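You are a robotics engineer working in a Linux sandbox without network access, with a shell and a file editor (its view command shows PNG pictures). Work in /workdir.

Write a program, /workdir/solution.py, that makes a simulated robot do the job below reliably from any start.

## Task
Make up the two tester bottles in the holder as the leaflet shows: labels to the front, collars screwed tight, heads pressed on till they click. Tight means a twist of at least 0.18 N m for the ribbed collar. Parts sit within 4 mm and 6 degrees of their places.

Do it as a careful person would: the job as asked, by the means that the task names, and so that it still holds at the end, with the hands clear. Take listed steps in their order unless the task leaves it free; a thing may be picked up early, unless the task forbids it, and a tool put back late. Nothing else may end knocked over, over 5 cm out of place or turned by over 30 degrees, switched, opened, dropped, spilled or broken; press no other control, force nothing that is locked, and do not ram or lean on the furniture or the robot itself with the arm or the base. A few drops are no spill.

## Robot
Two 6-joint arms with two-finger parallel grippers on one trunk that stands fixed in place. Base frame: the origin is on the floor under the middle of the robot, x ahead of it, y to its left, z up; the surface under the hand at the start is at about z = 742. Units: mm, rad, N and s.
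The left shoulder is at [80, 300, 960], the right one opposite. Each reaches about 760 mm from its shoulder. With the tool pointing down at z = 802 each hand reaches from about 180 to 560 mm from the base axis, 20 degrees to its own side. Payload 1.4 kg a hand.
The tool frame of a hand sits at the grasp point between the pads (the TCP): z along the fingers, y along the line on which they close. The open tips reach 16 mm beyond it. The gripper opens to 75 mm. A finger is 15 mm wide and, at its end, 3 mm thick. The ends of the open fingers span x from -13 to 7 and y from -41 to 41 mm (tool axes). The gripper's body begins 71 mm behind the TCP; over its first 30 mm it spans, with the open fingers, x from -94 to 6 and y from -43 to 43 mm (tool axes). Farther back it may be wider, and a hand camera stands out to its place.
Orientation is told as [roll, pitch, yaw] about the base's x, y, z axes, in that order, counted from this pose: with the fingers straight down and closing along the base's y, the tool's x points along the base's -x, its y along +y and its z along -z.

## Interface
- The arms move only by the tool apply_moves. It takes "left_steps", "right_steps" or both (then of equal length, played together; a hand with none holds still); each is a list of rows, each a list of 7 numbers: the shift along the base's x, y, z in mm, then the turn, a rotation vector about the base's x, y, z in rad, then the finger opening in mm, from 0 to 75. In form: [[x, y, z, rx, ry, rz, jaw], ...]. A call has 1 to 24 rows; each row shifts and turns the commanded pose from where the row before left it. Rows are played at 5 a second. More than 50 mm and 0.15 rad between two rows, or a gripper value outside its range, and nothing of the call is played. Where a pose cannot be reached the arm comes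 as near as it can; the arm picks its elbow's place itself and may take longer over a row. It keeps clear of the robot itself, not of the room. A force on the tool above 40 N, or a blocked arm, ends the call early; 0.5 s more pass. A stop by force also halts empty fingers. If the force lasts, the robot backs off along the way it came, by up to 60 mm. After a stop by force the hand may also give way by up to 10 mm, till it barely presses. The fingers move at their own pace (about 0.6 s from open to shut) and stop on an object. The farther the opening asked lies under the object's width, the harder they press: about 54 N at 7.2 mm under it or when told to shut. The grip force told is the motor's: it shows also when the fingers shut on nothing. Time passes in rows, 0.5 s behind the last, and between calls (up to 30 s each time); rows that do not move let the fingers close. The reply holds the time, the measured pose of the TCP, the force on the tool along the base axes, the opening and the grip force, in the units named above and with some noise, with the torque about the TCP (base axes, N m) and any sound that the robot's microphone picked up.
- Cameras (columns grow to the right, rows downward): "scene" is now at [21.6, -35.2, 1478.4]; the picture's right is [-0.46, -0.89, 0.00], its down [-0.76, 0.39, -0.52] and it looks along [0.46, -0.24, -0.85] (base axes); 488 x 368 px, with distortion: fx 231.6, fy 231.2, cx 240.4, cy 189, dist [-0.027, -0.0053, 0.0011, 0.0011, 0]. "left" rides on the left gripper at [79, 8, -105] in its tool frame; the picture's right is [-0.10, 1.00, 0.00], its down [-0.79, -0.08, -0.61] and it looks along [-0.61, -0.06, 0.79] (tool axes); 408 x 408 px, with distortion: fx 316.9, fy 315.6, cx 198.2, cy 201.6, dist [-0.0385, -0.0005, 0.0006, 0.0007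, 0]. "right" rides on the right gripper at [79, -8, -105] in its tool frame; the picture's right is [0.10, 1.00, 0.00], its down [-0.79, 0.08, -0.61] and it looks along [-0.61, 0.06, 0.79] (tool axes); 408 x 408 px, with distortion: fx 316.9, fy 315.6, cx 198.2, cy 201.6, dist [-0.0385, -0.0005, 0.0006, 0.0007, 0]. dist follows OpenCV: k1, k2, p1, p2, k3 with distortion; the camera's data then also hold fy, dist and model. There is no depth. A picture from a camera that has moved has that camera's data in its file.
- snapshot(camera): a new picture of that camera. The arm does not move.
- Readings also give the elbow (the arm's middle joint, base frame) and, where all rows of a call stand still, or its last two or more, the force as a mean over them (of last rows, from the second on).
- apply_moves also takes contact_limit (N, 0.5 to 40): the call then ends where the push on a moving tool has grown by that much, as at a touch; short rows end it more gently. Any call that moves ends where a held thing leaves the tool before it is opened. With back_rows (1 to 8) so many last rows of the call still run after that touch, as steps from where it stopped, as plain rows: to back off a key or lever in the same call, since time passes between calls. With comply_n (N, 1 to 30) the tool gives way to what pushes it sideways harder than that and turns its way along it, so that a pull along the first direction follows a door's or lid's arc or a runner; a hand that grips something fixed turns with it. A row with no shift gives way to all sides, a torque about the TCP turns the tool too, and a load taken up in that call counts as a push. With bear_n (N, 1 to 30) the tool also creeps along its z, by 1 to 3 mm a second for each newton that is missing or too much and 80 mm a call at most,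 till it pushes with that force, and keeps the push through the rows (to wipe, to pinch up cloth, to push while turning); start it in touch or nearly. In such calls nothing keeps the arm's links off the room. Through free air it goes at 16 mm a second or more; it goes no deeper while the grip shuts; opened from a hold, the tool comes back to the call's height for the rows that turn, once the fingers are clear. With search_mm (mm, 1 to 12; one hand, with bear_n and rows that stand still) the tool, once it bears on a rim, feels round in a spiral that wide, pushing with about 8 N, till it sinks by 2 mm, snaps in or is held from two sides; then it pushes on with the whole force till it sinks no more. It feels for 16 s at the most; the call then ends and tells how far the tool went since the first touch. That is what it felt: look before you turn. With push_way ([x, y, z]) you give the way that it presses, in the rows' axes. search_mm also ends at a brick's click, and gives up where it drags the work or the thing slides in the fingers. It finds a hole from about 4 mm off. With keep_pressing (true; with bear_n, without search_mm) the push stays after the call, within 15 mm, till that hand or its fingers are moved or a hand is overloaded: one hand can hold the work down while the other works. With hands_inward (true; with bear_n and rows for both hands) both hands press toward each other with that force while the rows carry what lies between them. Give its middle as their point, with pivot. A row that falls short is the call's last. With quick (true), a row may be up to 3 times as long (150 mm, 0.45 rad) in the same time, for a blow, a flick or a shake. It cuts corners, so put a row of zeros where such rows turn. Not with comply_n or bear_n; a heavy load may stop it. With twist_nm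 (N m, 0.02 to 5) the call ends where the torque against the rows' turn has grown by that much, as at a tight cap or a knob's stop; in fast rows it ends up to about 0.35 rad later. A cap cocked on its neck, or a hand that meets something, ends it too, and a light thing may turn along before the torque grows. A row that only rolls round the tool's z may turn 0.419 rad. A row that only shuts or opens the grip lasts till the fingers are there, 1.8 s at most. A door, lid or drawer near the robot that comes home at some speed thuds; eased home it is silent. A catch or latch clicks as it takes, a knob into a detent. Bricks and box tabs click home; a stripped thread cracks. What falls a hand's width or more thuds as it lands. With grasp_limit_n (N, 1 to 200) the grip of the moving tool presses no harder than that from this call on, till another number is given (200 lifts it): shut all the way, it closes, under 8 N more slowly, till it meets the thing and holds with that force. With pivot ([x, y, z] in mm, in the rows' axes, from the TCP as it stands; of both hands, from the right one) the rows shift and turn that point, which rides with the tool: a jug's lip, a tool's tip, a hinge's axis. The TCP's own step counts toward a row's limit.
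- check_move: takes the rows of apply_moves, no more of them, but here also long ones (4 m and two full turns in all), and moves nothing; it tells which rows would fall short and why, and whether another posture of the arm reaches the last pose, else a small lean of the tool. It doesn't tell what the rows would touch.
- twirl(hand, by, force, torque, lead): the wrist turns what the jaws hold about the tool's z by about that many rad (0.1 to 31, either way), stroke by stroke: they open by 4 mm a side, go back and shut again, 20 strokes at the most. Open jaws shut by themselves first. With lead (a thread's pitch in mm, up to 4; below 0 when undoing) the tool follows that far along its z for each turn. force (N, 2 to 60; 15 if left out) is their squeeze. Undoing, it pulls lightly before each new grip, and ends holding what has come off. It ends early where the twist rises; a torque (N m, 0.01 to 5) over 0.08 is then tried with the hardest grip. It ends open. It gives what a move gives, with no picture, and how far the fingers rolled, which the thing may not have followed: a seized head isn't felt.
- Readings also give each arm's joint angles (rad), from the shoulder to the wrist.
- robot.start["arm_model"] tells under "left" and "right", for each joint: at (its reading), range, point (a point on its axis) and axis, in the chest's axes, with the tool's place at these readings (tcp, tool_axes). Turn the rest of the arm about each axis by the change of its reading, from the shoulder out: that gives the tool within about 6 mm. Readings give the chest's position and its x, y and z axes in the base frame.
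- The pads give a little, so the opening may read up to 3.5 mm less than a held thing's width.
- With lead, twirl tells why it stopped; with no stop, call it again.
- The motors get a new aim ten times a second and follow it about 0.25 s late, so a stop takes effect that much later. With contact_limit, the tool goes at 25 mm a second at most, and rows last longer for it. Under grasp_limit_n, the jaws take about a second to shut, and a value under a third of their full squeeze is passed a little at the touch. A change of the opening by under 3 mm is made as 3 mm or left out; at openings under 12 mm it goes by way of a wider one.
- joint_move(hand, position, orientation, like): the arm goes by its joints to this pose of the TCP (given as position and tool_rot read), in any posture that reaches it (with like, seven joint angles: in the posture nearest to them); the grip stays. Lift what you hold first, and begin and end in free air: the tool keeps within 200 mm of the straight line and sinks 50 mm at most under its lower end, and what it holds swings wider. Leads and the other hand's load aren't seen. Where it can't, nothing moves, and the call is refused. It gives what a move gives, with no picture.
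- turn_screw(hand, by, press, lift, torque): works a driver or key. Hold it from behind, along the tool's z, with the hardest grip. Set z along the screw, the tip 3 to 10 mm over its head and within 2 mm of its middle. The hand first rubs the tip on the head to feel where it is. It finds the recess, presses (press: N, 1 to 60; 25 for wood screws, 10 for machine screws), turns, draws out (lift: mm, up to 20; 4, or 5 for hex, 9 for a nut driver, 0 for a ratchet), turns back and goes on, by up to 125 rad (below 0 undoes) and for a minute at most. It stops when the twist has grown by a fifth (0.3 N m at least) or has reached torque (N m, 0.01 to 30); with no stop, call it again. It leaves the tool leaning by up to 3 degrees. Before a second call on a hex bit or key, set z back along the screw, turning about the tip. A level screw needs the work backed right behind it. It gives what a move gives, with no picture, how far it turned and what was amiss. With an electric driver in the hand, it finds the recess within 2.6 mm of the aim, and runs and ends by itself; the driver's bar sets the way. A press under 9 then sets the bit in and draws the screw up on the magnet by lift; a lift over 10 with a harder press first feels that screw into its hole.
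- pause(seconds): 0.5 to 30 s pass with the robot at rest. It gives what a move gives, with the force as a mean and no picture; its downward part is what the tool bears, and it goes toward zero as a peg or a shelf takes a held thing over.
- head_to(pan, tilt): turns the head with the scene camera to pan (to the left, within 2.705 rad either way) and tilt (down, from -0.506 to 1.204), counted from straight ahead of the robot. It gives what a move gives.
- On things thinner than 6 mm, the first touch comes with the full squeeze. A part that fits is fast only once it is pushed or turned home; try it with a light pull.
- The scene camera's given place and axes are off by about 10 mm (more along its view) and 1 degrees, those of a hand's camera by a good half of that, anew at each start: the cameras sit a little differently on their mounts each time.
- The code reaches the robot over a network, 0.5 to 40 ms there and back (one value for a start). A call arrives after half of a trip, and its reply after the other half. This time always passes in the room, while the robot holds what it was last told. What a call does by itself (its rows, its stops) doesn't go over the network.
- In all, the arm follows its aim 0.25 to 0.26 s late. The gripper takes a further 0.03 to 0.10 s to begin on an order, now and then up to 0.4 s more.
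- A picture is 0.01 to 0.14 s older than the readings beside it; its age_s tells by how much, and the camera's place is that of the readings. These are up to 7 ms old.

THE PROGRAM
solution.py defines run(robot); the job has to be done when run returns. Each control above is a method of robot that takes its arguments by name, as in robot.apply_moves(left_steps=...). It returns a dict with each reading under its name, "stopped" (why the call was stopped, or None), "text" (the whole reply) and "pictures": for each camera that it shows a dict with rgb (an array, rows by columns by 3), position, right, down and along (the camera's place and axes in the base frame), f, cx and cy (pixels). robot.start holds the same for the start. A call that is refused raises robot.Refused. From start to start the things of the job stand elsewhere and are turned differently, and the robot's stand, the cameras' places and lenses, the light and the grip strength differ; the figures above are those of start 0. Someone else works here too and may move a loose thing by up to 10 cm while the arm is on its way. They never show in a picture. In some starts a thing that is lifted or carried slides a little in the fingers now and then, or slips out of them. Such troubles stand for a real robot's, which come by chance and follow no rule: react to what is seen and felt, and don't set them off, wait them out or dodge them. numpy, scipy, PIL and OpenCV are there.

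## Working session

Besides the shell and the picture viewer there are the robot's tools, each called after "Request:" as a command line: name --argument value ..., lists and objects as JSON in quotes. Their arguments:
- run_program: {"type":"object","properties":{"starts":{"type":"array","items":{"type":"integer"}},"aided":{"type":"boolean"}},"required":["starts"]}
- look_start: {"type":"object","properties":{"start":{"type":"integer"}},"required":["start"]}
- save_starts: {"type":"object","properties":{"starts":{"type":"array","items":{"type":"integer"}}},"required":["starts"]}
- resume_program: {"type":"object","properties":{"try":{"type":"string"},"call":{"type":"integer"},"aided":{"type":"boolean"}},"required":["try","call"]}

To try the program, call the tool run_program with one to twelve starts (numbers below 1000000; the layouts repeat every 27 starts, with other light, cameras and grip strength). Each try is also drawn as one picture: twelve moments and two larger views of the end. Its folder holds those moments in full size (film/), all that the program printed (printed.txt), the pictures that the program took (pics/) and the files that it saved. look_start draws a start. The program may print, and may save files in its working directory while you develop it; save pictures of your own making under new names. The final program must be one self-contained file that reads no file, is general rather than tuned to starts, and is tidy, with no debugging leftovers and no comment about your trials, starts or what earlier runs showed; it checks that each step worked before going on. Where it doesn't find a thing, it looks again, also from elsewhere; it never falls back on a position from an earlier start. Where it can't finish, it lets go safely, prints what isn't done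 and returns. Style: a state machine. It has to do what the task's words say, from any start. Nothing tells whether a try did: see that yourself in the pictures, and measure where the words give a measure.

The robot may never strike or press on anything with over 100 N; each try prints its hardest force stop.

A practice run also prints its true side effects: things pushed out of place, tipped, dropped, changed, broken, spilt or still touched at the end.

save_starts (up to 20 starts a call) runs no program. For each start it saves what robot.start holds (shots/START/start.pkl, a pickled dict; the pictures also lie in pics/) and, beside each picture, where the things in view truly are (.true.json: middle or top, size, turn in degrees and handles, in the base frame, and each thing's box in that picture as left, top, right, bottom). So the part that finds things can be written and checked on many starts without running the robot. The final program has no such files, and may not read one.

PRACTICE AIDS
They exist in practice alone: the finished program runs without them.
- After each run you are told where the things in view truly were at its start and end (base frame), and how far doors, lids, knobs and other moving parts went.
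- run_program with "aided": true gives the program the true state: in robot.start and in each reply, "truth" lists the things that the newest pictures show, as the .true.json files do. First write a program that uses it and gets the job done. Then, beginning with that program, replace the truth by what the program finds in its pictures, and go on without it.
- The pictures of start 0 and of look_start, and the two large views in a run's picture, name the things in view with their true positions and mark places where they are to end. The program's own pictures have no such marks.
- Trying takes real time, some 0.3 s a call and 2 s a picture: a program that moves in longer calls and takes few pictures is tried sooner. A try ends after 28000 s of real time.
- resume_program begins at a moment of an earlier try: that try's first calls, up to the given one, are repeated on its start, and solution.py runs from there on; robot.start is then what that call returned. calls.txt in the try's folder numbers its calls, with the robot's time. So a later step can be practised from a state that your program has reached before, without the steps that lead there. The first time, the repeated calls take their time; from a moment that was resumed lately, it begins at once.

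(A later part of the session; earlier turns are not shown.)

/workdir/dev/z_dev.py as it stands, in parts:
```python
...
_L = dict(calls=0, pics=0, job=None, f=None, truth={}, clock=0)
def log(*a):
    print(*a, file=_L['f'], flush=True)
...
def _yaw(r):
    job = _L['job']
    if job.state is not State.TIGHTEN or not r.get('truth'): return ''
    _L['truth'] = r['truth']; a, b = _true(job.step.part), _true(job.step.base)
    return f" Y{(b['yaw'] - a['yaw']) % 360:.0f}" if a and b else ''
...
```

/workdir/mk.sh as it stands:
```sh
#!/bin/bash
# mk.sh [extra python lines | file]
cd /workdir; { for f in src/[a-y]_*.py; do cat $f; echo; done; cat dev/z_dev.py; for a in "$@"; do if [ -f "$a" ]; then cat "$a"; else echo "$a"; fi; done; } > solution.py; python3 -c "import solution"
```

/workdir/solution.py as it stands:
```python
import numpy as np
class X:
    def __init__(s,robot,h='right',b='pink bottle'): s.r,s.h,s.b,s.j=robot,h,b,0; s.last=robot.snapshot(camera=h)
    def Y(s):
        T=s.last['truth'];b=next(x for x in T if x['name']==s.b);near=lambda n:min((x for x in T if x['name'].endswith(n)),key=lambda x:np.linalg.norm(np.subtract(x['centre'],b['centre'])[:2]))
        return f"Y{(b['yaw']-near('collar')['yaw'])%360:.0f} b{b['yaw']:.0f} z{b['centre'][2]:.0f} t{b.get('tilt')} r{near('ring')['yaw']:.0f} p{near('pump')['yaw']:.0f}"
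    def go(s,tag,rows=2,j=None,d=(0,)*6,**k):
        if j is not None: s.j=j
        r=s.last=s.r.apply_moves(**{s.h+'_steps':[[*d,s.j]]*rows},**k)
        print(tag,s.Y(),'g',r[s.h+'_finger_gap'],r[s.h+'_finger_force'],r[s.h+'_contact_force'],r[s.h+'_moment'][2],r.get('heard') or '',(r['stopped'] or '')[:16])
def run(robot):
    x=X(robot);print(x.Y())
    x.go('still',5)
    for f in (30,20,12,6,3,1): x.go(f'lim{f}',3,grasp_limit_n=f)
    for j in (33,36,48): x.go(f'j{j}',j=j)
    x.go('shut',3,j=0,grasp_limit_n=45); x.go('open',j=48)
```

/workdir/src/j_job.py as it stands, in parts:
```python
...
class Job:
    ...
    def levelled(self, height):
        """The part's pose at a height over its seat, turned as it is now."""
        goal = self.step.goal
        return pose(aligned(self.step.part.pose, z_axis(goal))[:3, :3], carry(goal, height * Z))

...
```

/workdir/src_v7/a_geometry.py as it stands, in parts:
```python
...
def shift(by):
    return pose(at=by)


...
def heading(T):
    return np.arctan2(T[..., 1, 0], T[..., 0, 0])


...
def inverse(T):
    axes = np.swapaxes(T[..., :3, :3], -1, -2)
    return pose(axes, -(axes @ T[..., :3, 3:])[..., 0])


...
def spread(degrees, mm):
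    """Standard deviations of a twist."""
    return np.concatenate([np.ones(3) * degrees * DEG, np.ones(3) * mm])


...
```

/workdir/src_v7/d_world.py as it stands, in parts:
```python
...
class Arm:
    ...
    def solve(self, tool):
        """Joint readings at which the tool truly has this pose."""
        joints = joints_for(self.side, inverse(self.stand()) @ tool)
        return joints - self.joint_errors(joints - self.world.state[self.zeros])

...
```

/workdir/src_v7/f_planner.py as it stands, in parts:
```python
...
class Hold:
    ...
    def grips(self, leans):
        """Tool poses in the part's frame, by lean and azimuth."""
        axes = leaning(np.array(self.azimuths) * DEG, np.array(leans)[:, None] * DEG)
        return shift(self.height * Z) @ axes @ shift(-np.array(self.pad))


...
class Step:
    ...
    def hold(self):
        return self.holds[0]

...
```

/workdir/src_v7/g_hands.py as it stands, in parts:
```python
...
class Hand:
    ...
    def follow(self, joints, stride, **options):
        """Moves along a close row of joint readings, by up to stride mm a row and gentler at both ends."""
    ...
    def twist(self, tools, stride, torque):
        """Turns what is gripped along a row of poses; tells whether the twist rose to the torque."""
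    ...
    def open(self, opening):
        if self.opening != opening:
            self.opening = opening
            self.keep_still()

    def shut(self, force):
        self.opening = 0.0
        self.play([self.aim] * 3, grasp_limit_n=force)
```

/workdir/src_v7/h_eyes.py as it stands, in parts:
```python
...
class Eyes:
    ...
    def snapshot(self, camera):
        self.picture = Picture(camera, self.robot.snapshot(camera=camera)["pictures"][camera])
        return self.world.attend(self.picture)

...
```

View /tmp/m.png

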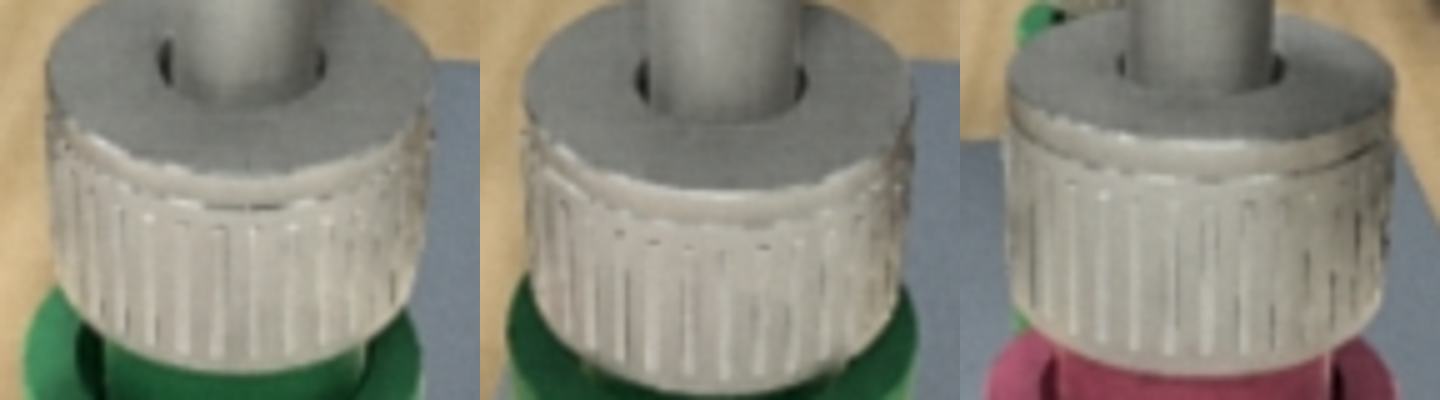

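```bash
cd /workdir && rm -rf src_v7 && cp -r src src_v7 && cat > dev/e19.py <<'P'
def _screw(self, grips, proud):
        step, hand, arm = self.step, self.hand, self.hand.arm
        swept = np.abs(np.unwrap(heading(grips)) - heading(grips[0]))
        n, resisted = 0, False
        def pic(tag):
            if n: self.eyes.snapshot(arm.name); log('@@', tag, _L['pics'], arm.gap, _yaw(hand.reply))
        for _ in range(40):
            heights = np.maximum(proud - swept / (2 * np.pi) * THREAD_PITCH, 0)
            hand.shut(FIRM_GRIP); pic('s')
            start = arm.pose
            resisted = hand.twist(shift(np.outer(heights - 0.7 * (proud > 0), Z)) @ step.goal @ grips, *(PROVING if resisted else SCREWING))
            n += resisted or n > 0; pic('T' if resisted else 't')
            turned = -heading(arm.pose @ inverse(start))
            proud = 0.0 if resisted else heights[-1]
            self.world.put(step.part, self.levelled(proud), spread(0, 0), beside=step.part)
            hand.open(step.hold.opening); pic('o')
            if n >= 14: return True
            hand.follow(arm.solve(shift(proud * Z) @ step.goal @ grips[swept <= max(turned, 0)][::-1]), 45)
Job.screw = _screw
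STOP = lambda job, i: i == 8
P
./mk.sh dev/e19.py
```

```text
(no output)
```

Request:
run_program --starts '[9128,223,64,205,221,9118]' --aided true

```text
start 9128: the program ran to its end; ended at 783 s after 638 calls; force stops 0; side effects: none; picture: runs/052_start9128/film.png
truly, at the start (base frame, mm): green bottle middle [524.0, 74.0, 824.0], turned -97.0 degrees; green neck ring middle [427.0, 152.0, 750.0], turned -75.0 degrees; pump middle [465.0, -324.0, 849.0], turned -100.0 degrees; pink bottle middle [558.0, 203.0, 824.0], turned -174.0 degrees; pink neck ring middle [410.0, 77.0, 750.0], turned -163.0 degrees; pump middle [453.0, -393.0, 849.0], turned -100.0 degrees; ribbed collar middle [386.0, -266.0, 754.0], turned -100.0 degrees; pump head middle [375.0, -382.0, 753.0], turned 78.0 degrees; ribbed collar middle [377.0, -318.0, 754.0], turned -100.0 degrees; pump head middle [346.0, -414.0, 755.0], turned -100.0 degrees; pump board middle [412.0, -350.0, 820.0], turned -100.0 degrees; bottle holder middle [427.0, -94.0, 762.0], turned -100.0 degrees; bottle board middle [490.0, 129.0, 740.0], turned -97.0 degrees
truly, at the end (base frame, mm): green bottle middle [441.0, -46.0, 828.0], turned -102.0 degrees; green neck ring middle [439.0, -46.0, 882.0], turned -99.0 degrees; pump middle [441.0, -45.0, 853.0], turned -76.0 degrees; pink bottle middle [423.0, -144.0, 828.0], turned -102.0 degrees; pink neck ring middle [423.0, -145.0, 882.0], turned -175.0 degrees; pump middle [423.0, -144.0, 853.0], turned -51.0 degrees; ribbed collar middle [423.0, -144.0, 903.0], turned -88.0 degrees; pump head middle [375.0, -382.0, 753.0], turned 78.0 degrees; ribbed collar middle [441.0, -46.0, 903.0], turned -168.0 degrees; pump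 head middle [346.0, -414.0, 755.0], turned -100.0 degrees; bottle holder middle [427.0, -94.0, 762.0], turned -100.0 degrees; pump board middle [411.0, -350.0, 820.0], turned -100.0 degrees; tester leaflet middle [748.0, -247.0, 869.0], turned -99.0 degrees; bottle board middle [490.0, 129.0, 740.0], turned -97.0 degrees

start 223: the program ran to its end; ended at 784 s after 610 calls; force stops 0; side effects: none; picture: runs/052_start223/film.png
truly, at the start (base frame, mm): green bottle middle [517.0, -28.0, 830.0], turned -110.0 degrees; green neck ring middle [439.0, 117.0, 755.0], turned 18.0 degrees; pump middle [421.0, -430.0, 855.0], turned -104.0 degrees; pink bottle middle [552.0, 66.0, 830.0], turned -110.0 degrees; pink neck ring middle [441.0, -22.0, 756.0], turned -74.0 degrees; pump middle [404.0, -498.0, 855.0], turned -104.0 degrees; ribbed collar middle [346.0, -367.0, 760.0], turned -104.0 degrees; pump head middle [322.0, -468.0, 761.0], turned -83.0 degrees; ribbed collar middle [334.0, -417.0, 760.0], turned -104.0 degrees; pump head middle [297.0, -511.0, 761.0], turned -104.0 degrees; pump board middle [366.0, -452.0, 826.0], turned -104.0 degrees; bottle holder middle [398.0, -197.0, 768.0], turned -104.0 degrees; bottle board middle [497.0, 33.0, 746.0], turned -110.0 degrees
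truly, at the end (base frame, mm): green bottle middle [415.0, -150.0, 834.0], turned -106.0 degrees; green neck ring middle [415.0, -149.0, 888.0], turned 37.0 degrees; pump middle [416.0, -150.0, 859.0], turned 1.0 degrees; pink bottle middle [391.0, -247.0, 834.0], turned -106.0 degrees; pink neck ring middle [392.0, -247.0, 888.0], turned -101.0 degrees; pump middle [391.0, -247.0, 859.0], turned -71.0 degrees; ribbed collar middle [415.0, -150.0, 909.0], turned -40.0 degrees; pump head middle [322.0, -468.0, 761.0], turned -83.0 degrees; ribbed collar middle [391.0, -247.0, 909.0], turned -48.0 degrees; pump head middle [297.0, -511.0, 761.0], turned -104.0 degrees; bottle holder middle [398.0, -197.0, 768.0], turned -104.0 degrees; pump board middle [366.0, -452.0, 826.0], turned -104.0 degrees; bottle board middle [497.0, 33.0, 746.0], turned -110.0 degrees; tester leaflet middle [743.0, -180.0, 875.0], turned -108.0 degrees
pink ring for the pink bottle: it is not where it was

start 64: the program ran to its end; ended at 767 s after 640 calls; force stops 0; side effects: none; picture: runs/052_start64/film.png
truly, at the start (base frame, mm): green bottle middle [418.0, 378.0, 819.0], turned -79.0 degrees; green neck ring middle [336.0, 457.0, 745.0], turned -106.0 degrees; pump middle [548.0, -13.0, 844.0], turned -75.0 degrees; pink bottle middle [413.0, 470.0, 819.0], turned -162.0 degrees; pump middle [566.0, -80.0, 844.0], turned -75.0 degrees; ribbed collar middle [452.0, 6.0, 749.0], turned -75.0 degrees; pump head middle [465.0, -95.0, 750.0], turned -75.0 degrees; ribbed collar middle [465.0, -44.0, 749.0], turned -75.0 degrees; pump head middle [478.0, -144.0, 750.0], turned -75.0 degrees; pump board middle [510.0, -59.0, 815.0], turned -75.0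 degrees; bottle board middle [369.0, 420.0, 735.0], turned -79.0 degrees; bottle holder middle [416.0, 180.0, 757.0], turned -75.0 degrees; teal t-shirt middle [776.0, -205.0, 759.0], its own corners (two of the hem, then the upper outer ends) [[842.0, -206.0, 733.0], [792.0, -129.0, 733.0], [756.0, -111.0, 732.0], [840.0, -273.0, 732.0]], the middle of its top edge [675.0, -210.0, 733.0], 20% lying open
truly, at the end (base frame, mm): green bottle middle [408.0, 230.0, 823.0], turned -77.0 degrees; green neck ring middle [408.0, 230.0, 877.0], turned -147.0 degrees; pump middle [408.0, 230.0, 848.0], turned -44.0 degrees; pink bottle middle [434.0, 133.0, 823.0], turned -77.0 degrees; pink neck ring middle [433.0, 132.0, 877.0], turned 173.0 degrees; pump middle [434.0, 133.0, 848.0], turned -52.0 degrees; ribbed collar middle [434.0, 133.0, 898.0], turned -102.0 degrees; pump head middle [465.0, -96.0, 750.0], turned -75.0 degrees; ribbed collar middle [408.0, 230.0, 898.0], turned -53.0 degrees; pump head middle [478.0, -144.0, 750.0], turned -75.0 degrees; bottle holder middle [416.0, 180.0, 757.0], turned -75.0 degrees; pump board middle [510.0, -59.0, 815.0], turned -75.0 degrees; tester leaflet middle [731.0, 206.0, 864.0], turned -70.0 degrees; bottle board middle [369.0, 420.0, 735.0], turned -79.0 degrees

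start 205: the program ran to its end; ended at 748 s after 613 calls; force stops 0; side effects: none; picture: runs/052_start205/film.png
truly, at the start (base frame, mm): green bottle middle [505.0, 45.0, 825.0], turned -7.0 degrees; green neck ring middle [418.0, 203.0, 748.0], turned 56.0 degrees; pump middle [448.0, -348.0, 850.0], turned -101.0 degrees; pink bottle middle [542.0, 158.0, 825.0], turned -101.0 degrees; pink neck ring middle [446.0, 86.0, 751.0], turned -101.0 degrees; pump middle [435.0, -417.0, 850.0], turned -101.0 degrees; ribbed collar middle [371.0, -289.0, 755.0], turned -101.0 degrees; pump head middle [338.0, -386.0, 756.0], turned -101.0 degrees; ribbed collar middle [360.0, -340.0, 755.0], turned -101.0 degrees; pump head middle [328.0, -435.0, 756.0], turned -101.0 degrees; pump board middle [394.0, -373.0, 821.0], turned -101.0 degrees; bottle holder middle [415.0, -117.0, 763.0], turned -101.0 degrees; bottle board middle [493.0, 117.0, 741.0], turned -101.0 degrees
truly, at the end (base frame, mm): green bottle middle [430.0, -69.0, 829.0], turned -103.0 degrees; green neck ring middle [430.0, -69.0, 883.0], turned 40.0 degrees; pump middle [430.0, -69.0, 854.0], turned -53.0 degrees; pink bottle middle [410.0, -167.0, 829.0], turned -103.0 degrees; pink neck ring middle [411.0, -167.0, 883.0], turned -122.0 degrees; pump middle [410.0, -167.0, 854.0], turned -66.0 degrees; ribbed collar middle [430.0, -69.0, 904.0], turned -121.0 degrees; pump head middle [338.0, -386.0, 756.0], turned -101.0 degrees; ribbed collar middle [410.0, -167.0, 904.0], turned -46.0 degrees; pump head middle [328.0, -435.0, 756.0], turned -101.0 degrees; bottle holder middle [415.0, -117.0, 763.0], turned -101.0 degrees; pump board middle [394.0, -373.0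, 821.0], turned -101.0 degrees; tester leaflet middle [733.0, -186.0, 870.0], turned -105.0 degrees; bottle board middle [493.0, 117.0, 741.0], turned -101.0 degrees

start 221: the program ran to its end; ended at 768 s after 596 calls; force stops 0; side effects: none; picture: runs/052_start221/film.png
truly, at the start (base frame, mm): green bottle middle [518.0, 7.0, 826.0], turned -99.0 degrees; green neck ring middle [589.0, 35.0, 744.0], turned 28.0 degrees; pink bottle middle [533.0, 106.0, 826.0], turned -99.0 degrees; pink neck ring middle [405.0, 110.0, 749.0], turned 148.0 degrees; pump middle [453.0, -474.0, 851.0], turned -99.0 degrees; ribbed collar middle [383.0, -349.0, 756.0], turned -99.0 degrees; pump head middle [355.0, -448.0, 757.0], turned -99.0 degrees; ribbed collar middle [376.0, -400.0, 756.0], turned -99.0 degrees; pump head middle [348.0, -497.0, 757.0], turned -99.0 degrees; pump board middle [411.0, -432.0, 822.0], turned -99.0 degrees; bottle holder middle [420.0, -175.0, 764.0], turned -99.0 degrees; bottle board middle [486.0, 62.0, 742.0], turned -99.0 degrees
truly, at the end (base frame, mm): green bottle middle [432.0, -127.0, 830.0], turned -101.0 degrees; green neck ring middle [432.0, -126.0, 884.0], turned -8.0 degrees; pump middle [432.0, -127.0, 855.0], turned -63.0 degrees; pink bottle middle [417.0, -226.0, 830.0], turned -100.0 degrees; pink neck ring middle [417.0, -225.0, 884.0], turned 128.0 degrees; pump middle [417.0, -226.0, 855.0], turned -55.0 degrees; ribbed collar middle [432.0, -127.0, 905.0], turned -47.0 degrees; pump head middle [355.0, -448.0, 757.0], turned -99.0 degrees; ribbed collar middle [417.0, -226.0, 905.0], turned -70.0 degrees; pump head middle [348.0, -497.0, 757.0], turned -99.0 degrees;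 bottle holder middle [420.0, -175.0, 764.0], turned -99.0 degrees; pump board middle [411.0, -432.0, 822.0], turned -99.0 degrees; tester leaflet middle [732.0, -294.0, 870.0], turned -92.0 degrees; bottle board middle [486.0, 62.0, 742.0], turned -99.0 degrees

start 9118: the program ran to its end; ended at 831 s after 691 calls; force stops 0; side effects: none; picture: runs/052_start9118/film.png
truly, at the start (base frame, mm): green bottle middle [556.0, 198.0, 834.0], turned -176.0 degrees; green neck ring middle [630.0, 236.0, 752.0], turned -33.0 degrees; pump middle [624.0, -190.0, 859.0], turned -84.0 degrees; pink bottle middle [549.0, 349.0, 834.0], turned 33.0 degrees; pink neck ring middle [436.0, 238.0, 760.0], turned 25.0 degrees; pump middle [632.0, -259.0, 859.0], turned -84.0 degrees; ribbed collar middle [532.0, -156.0, 764.0], turned -84.0 degrees; pump head middle [530.0, -259.0, 765.0], turned -84.0 degrees; ribbed collar middle [537.0, -208.0, 764.0], turned -84.0 degrees; pump head middle [543.0, -313.0, 765.0], turned 59.0 degrees; bottle board middle [505.0, 266.0, 750.0], turned -79.0 degrees
truly, at the end (base frame, mm): green bottle middle [517.0, 68.0, 838.0], turned -84.0 degrees; green neck ring middle [518.0, 68.0, 892.0], turned -34.0 degrees; pump middle [518.0, 68.0, 863.0], turned -17.0 degrees; pink bottle middle [531.0, -31.0, 838.0], turned -84.0 degrees; pink neck ring middle [531.0, -31.0, 892.0], turned 18.0 degrees; pump middle [531.0, -31.0, 863.0], turned -8.0 degrees; ribbed collar middle [517.0, 68.0, 913.0], turned -100.0 degrees; pump head middle [530.0, -259.0, 765.0], turned -84.0 degrees; ribbed collar middle [531.0, -31.0, 913.0], turned -36.0 degrees; pump head middle [543.0, -313.0, 765.0], turned 59.0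 degrees; bottle holder middle [519.0, 18.0, 772.0], turned -82.0 degrees; pump board middle [580.0, -229.0, 830.0], turned -84.0 degrees; tester leaflet middle [825.0, 113.0, 878.0], turned -87.0 degrees; bottle board middle [505.0, 266.0, 750.0], turned -79.0 degrees
```

```bash
cd /workdir && ls && ls dev && cat mk.sh fin.sh && wc -l src/* && ls runs 2>/dev/null | tail -20
```

```text
dev
ed.py
fin.sh
lg.sh
mk.sh
ov.sh
pics
runs
shots
solution.py
src
src_v1
src_v2
src_v3
src_v4
src_v5
src_v6
src_v7
start0
tab.py
ba0.py
bulk.py
core.py
dr.py
e1.py
e10.py
e11.py
e12.py
e13.py
e14.py
e15.py
e16.py
e17.py
e18.py
e19.py
e2.py
e3.py
e4.py
e5.py
e6.py
e7.py
e8.py
e9.py
exlib.py
fb.py
fdbg.py
fe.py
fin.py
fing.py
fit0.py
fitshape.py
fr.py
fs1.py
fs2.py
g.json
hy.py
kerr.py
kin.py
lastfind.py
mont.py
moved.py
ortho.py
ov.py
sb.py
show0.py
sl.py
solution_044.txt
st.py
t10.py
t11.py
t12.py
t13.py
t14.py
t15.py
t16.py
t17.py
t18.py
t19.py
t2.py
t20.py
t21.py
t22.py
t23.py
t24.py
t25.py
t26.py
t27.py
t28.py
t29.py
t3.py
t4.py
t5.py
t6.py
t7.py
t8.py
t9.py
t_ik.py
tr.py
truecam.py
x_body.py
xl.py
ys.py
ys10.py
ys11.py
ys12.py
ys13.py
ys14.py
ys15.py
ys2.py
ys3.py
ys4.py
ys5.py
ys6.py
ys7.py
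ys8.py
ys9.py
z_dev.py
zoom.py
#!/bin/bash
# mk.sh [extra python lines | file]
cd /workdir; { for f in src/[a-y]_*.py; do cat $f; echo; done; cat dev/z_dev.py; for a in "$@"; do if [ -f "$a" ]; then cat "$a"; else echo "$a"; fi; done; } > solution.py; python3 -c "import solution"
#!/bin/bash
cd /workdir; python3 - <<'P'
import glob
open('solution.py','w').write('\n\n\n'.join(open(f).read().strip('\n') for f in sorted(glob.glob('src/[a-y]_*.py')))+'\n')
P
python3 -c "import solution"
   182 src/a_geometry.py
   260 src/b_shapes.py
   142 src/c_vision.py
   395 src/d_world.py
   162 src/e_finder.py
   393 src/f_planner.py
   152 src/g_hands.py
   110 src/h_eyes.py
   514 src/j_job.py
  2310 total
046_start215
046_start216
046_start217
046_start218
046_start219
046_start220
046_start221
046_start222
046_start223
047_start223
048_start223
049_start223
050_start223
051_start223
052_start205
052_start221
052_start223
052_start64
052_start9118
052_start9128
```

```bash
cd /workdir && cat dev/e19.py && cat dev/core.py && cat dev/e18.py
```

```text
def _screw(self, grips, proud):
        step, hand, arm = self.step, self.hand, self.hand.arm
        swept = np.abs(np.unwrap(heading(grips)) - heading(grips[0]))
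        n, resisted = 0, False
        def pic(tag):
            if n: self.eyes.snapshot(arm.name); log('@@', tag, _L['pics'], arm.gap, _yaw(hand.reply))
        for _ in range(40):
            heights = np.maximum(proud - swept / (2 * np.pi) * THREAD_PITCH, 0)
            hand.shut(FIRM_GRIP); pic('s')
            start = arm.pose
            resisted = hand.twist(shift(np.outer(heights - 0.7 * (proud > 0), Z)) @ step.goal @ grips, *(PROVING if resisted else SCREWING))
            n += resisted or n > 0; pic('T' if resisted else 't')
            turned = -heading(arm.pose @ inverse(start))
            proud = 0.0 if resisted else heights[-1]
            self.world.put(step.part, self.levelled(proud), spread(0, 0), beside=step.part)
            hand.open(step.hold.opening); pic('o')
            if n >= 14: return True
            hand.follow(arm.solve(shift(proud * Z) @ step.goal @ grips[swept <= max(turned, 0)][::-1]), 45)
Job.screw = _screw
STOP = lambda job, i: i == 8
import glob,os
os.environ.setdefault('OMP_NUM_THREADS','1');os.environ.setdefault('OPENBLAS_NUM_THREADS','1')
for _f in sorted(glob.glob('/workdir/src/[a-y]_*.py'))+['/workdir/dev/z_dev.py']: exec(compile(open(_f).read(),_f,'exec'))
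np.set_printoptions(suppress=True,linewidth=200,precision=2)
L=_L;load=_load;short=_short;rel=_rel;true=_true
def rundir(r): return sorted(glob.glob(f'/workdir/runs/{r}*' if '_' not in r else f'/workdir/runs/{r.split("_")[0]}_start{r.split("_")[1]}'))[0]
def replay(r,n):
    d=rundir(r);job=_load(f'{d}/st/p{int(n):03d}.job',None);_L['job']=job
    cam,data,_L['truth']=pickle.load(open(f'{d}/st/p{int(n):03d}.pkl','rb'));data['rgb']=cv2.imdecode(data['rgb'],1)
    pic=Picture(cam,data);pic.rgb=data['rgb'];arm=job.world.arms.get(cam)
    for t,c in zip(job.world.bottles,COLOURS): t.shape=bottle_shape(c)
    for t,c in zip(job.world.rings,COLOURS): t.shape=ring_shape(c)
    if arm: arm.move_to(pic.read_pose@inverse(arm.read_mount))
    job.eyes.picture=pic
    return job,pic
def draw(w,pic,k=1.5,label=''):
    im=cv2.resize(pic.rgb,None,fx=k,fy=k,interpolation=cv2.INTER_CUBIC)
    ts=[t for t in w.things[1:] if t.known]
    if ts:
        o=w.outline(pic,ts)[0]
        for p in ((o.pixel+.5)*k-.5).round().astype(int): im[p[1],p[0]]=(255,255,0) if im[p[1],p[0]].mean()<150 else (255,0,0)
    if pic.camera!='scene': im=np.ascontiguousarray(im[::-1,::-1])
    cv2.putText(im,label,(3,14),0,.5,(0,255,255),1);return im
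def sheet(ims,cols):
    H=max(i.shape[0] for i in ims);W=max(i.shape[1] for i in ims)
    ims=[np.pad(i,((0,H-i.shape[0]),(0,W-i.shape[1]),(0,0))) for i in ims];cols=min(cols,len(ims));ims+=[ims[0]*0]*(-len(ims)%cols)
    cv2.imwrite('/tmp/m.png',np.vstack([np.hstack(ims[i:i+cols]) for i in range(0,len(ims),cols)])[...,::-1])
def EXPERIMENT(job):
    w=job.world
    for h in job.hands.values(): h.opening=h.arm.gap; h.opening=min(h.opening,75); job.eyes.set_camera(h.arm)
    job.eyes.snapshot('scene')
    T={x['name']:x for x in _L['truth']}; a,b=(np.array(T[c+' bottle']['centre']) for c in COLOURS)
    H=shift((a+b)/2-w.bottles[0].shape.middle[2]*Z)@turn(Z,np.arctan2(-(a-b)[0],(a-b)[1]))@shift((-POCKET_X,0,-PLATE_TOP))
    w.put(w.table,shift(origin(H)*Z),spread(0,(0,0,1))); w.put(w.holder,H,spread((0,0,1),(1,1,.1)),w.table)
    w.put(w.pump_board,H@shift((30,-256,0)),spread((0,0,4),(10,10,.1)),w.table)
    for s in job.steps: w.put(s.part,s.goal,spread((.2,.2,1),(.7,.7,.3)),s.base,frame=s.goal)
    job.eyes.look('scene')
    for i in (6,7):
        step=job.step=job.steps[i]; job.state=State.TIGHTEN
        al=shift(origin(step.goal))@step.hold.grips(range(10,41,10)).reshape(-1,4,4)
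        al=al[np.abs(al[:,:3,1]@step.goal[:3,0])<.1]
        C={a:job.planner.handling_cost(a,al,0,step.hold,w.stack_on(step.base)) for a in job.hands}
        arm=min(C,key=lambda a:C[a].min()); hand=job.hands[arm]; g=inverse(step.goal)@al[C[arm].argmin()]
        g=turn(Z,np.arctan(g[0,1]/g[1,1]))@g
        mid=carry(w.holder.pose,80*Z)
        for aside,d in ((0,400),(-.5,280),(.5,280)): job.eyes.go_and_look(arm,mid,arm.bearing(mid)+aside,d,behind=[w.holder,*w.bottles])
        at=lambda d: step.goal@turn(Z,d*DEG)@g
        hand.open(step.hold.opening); hand.travel(backed_off(at(6),80)); job.eyes.look(arm.name); hand.move(backed_off(at(6),30)); job.eyes.look(arm.name); hand.move(at(6)); job.eyes.look(arm.name)
        hand.move(at(6)); Y=lambda:int(_yaw(hand.reply)[2:]); M=lambda:hand.reply[arm.name+'_moment'][2]
        y0,m0=Y(),M(); hand.shut(FIRM_GRIP); o=[]
        for d in np.arange(6,-10.1,-1):
            hand.move(at(d),8); o.append(f"{M():.2f}@{(Y()-y0+180)%360-180}")
            if M()>.5: break
        print(COLOURS[i-6],'free',m0,'| Nm@deg',' '.join(o))
        hand.open(step.hold.opening); hand.move(at(0)); hand.move(backed_off(at(0),80)); hand.park()
_run=run
def run(robot):
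    robot.start['pictures']={c:robot.snapshot(camera=c)['pictures'][c] for c in ('left','right')}
    _run(robot)
```

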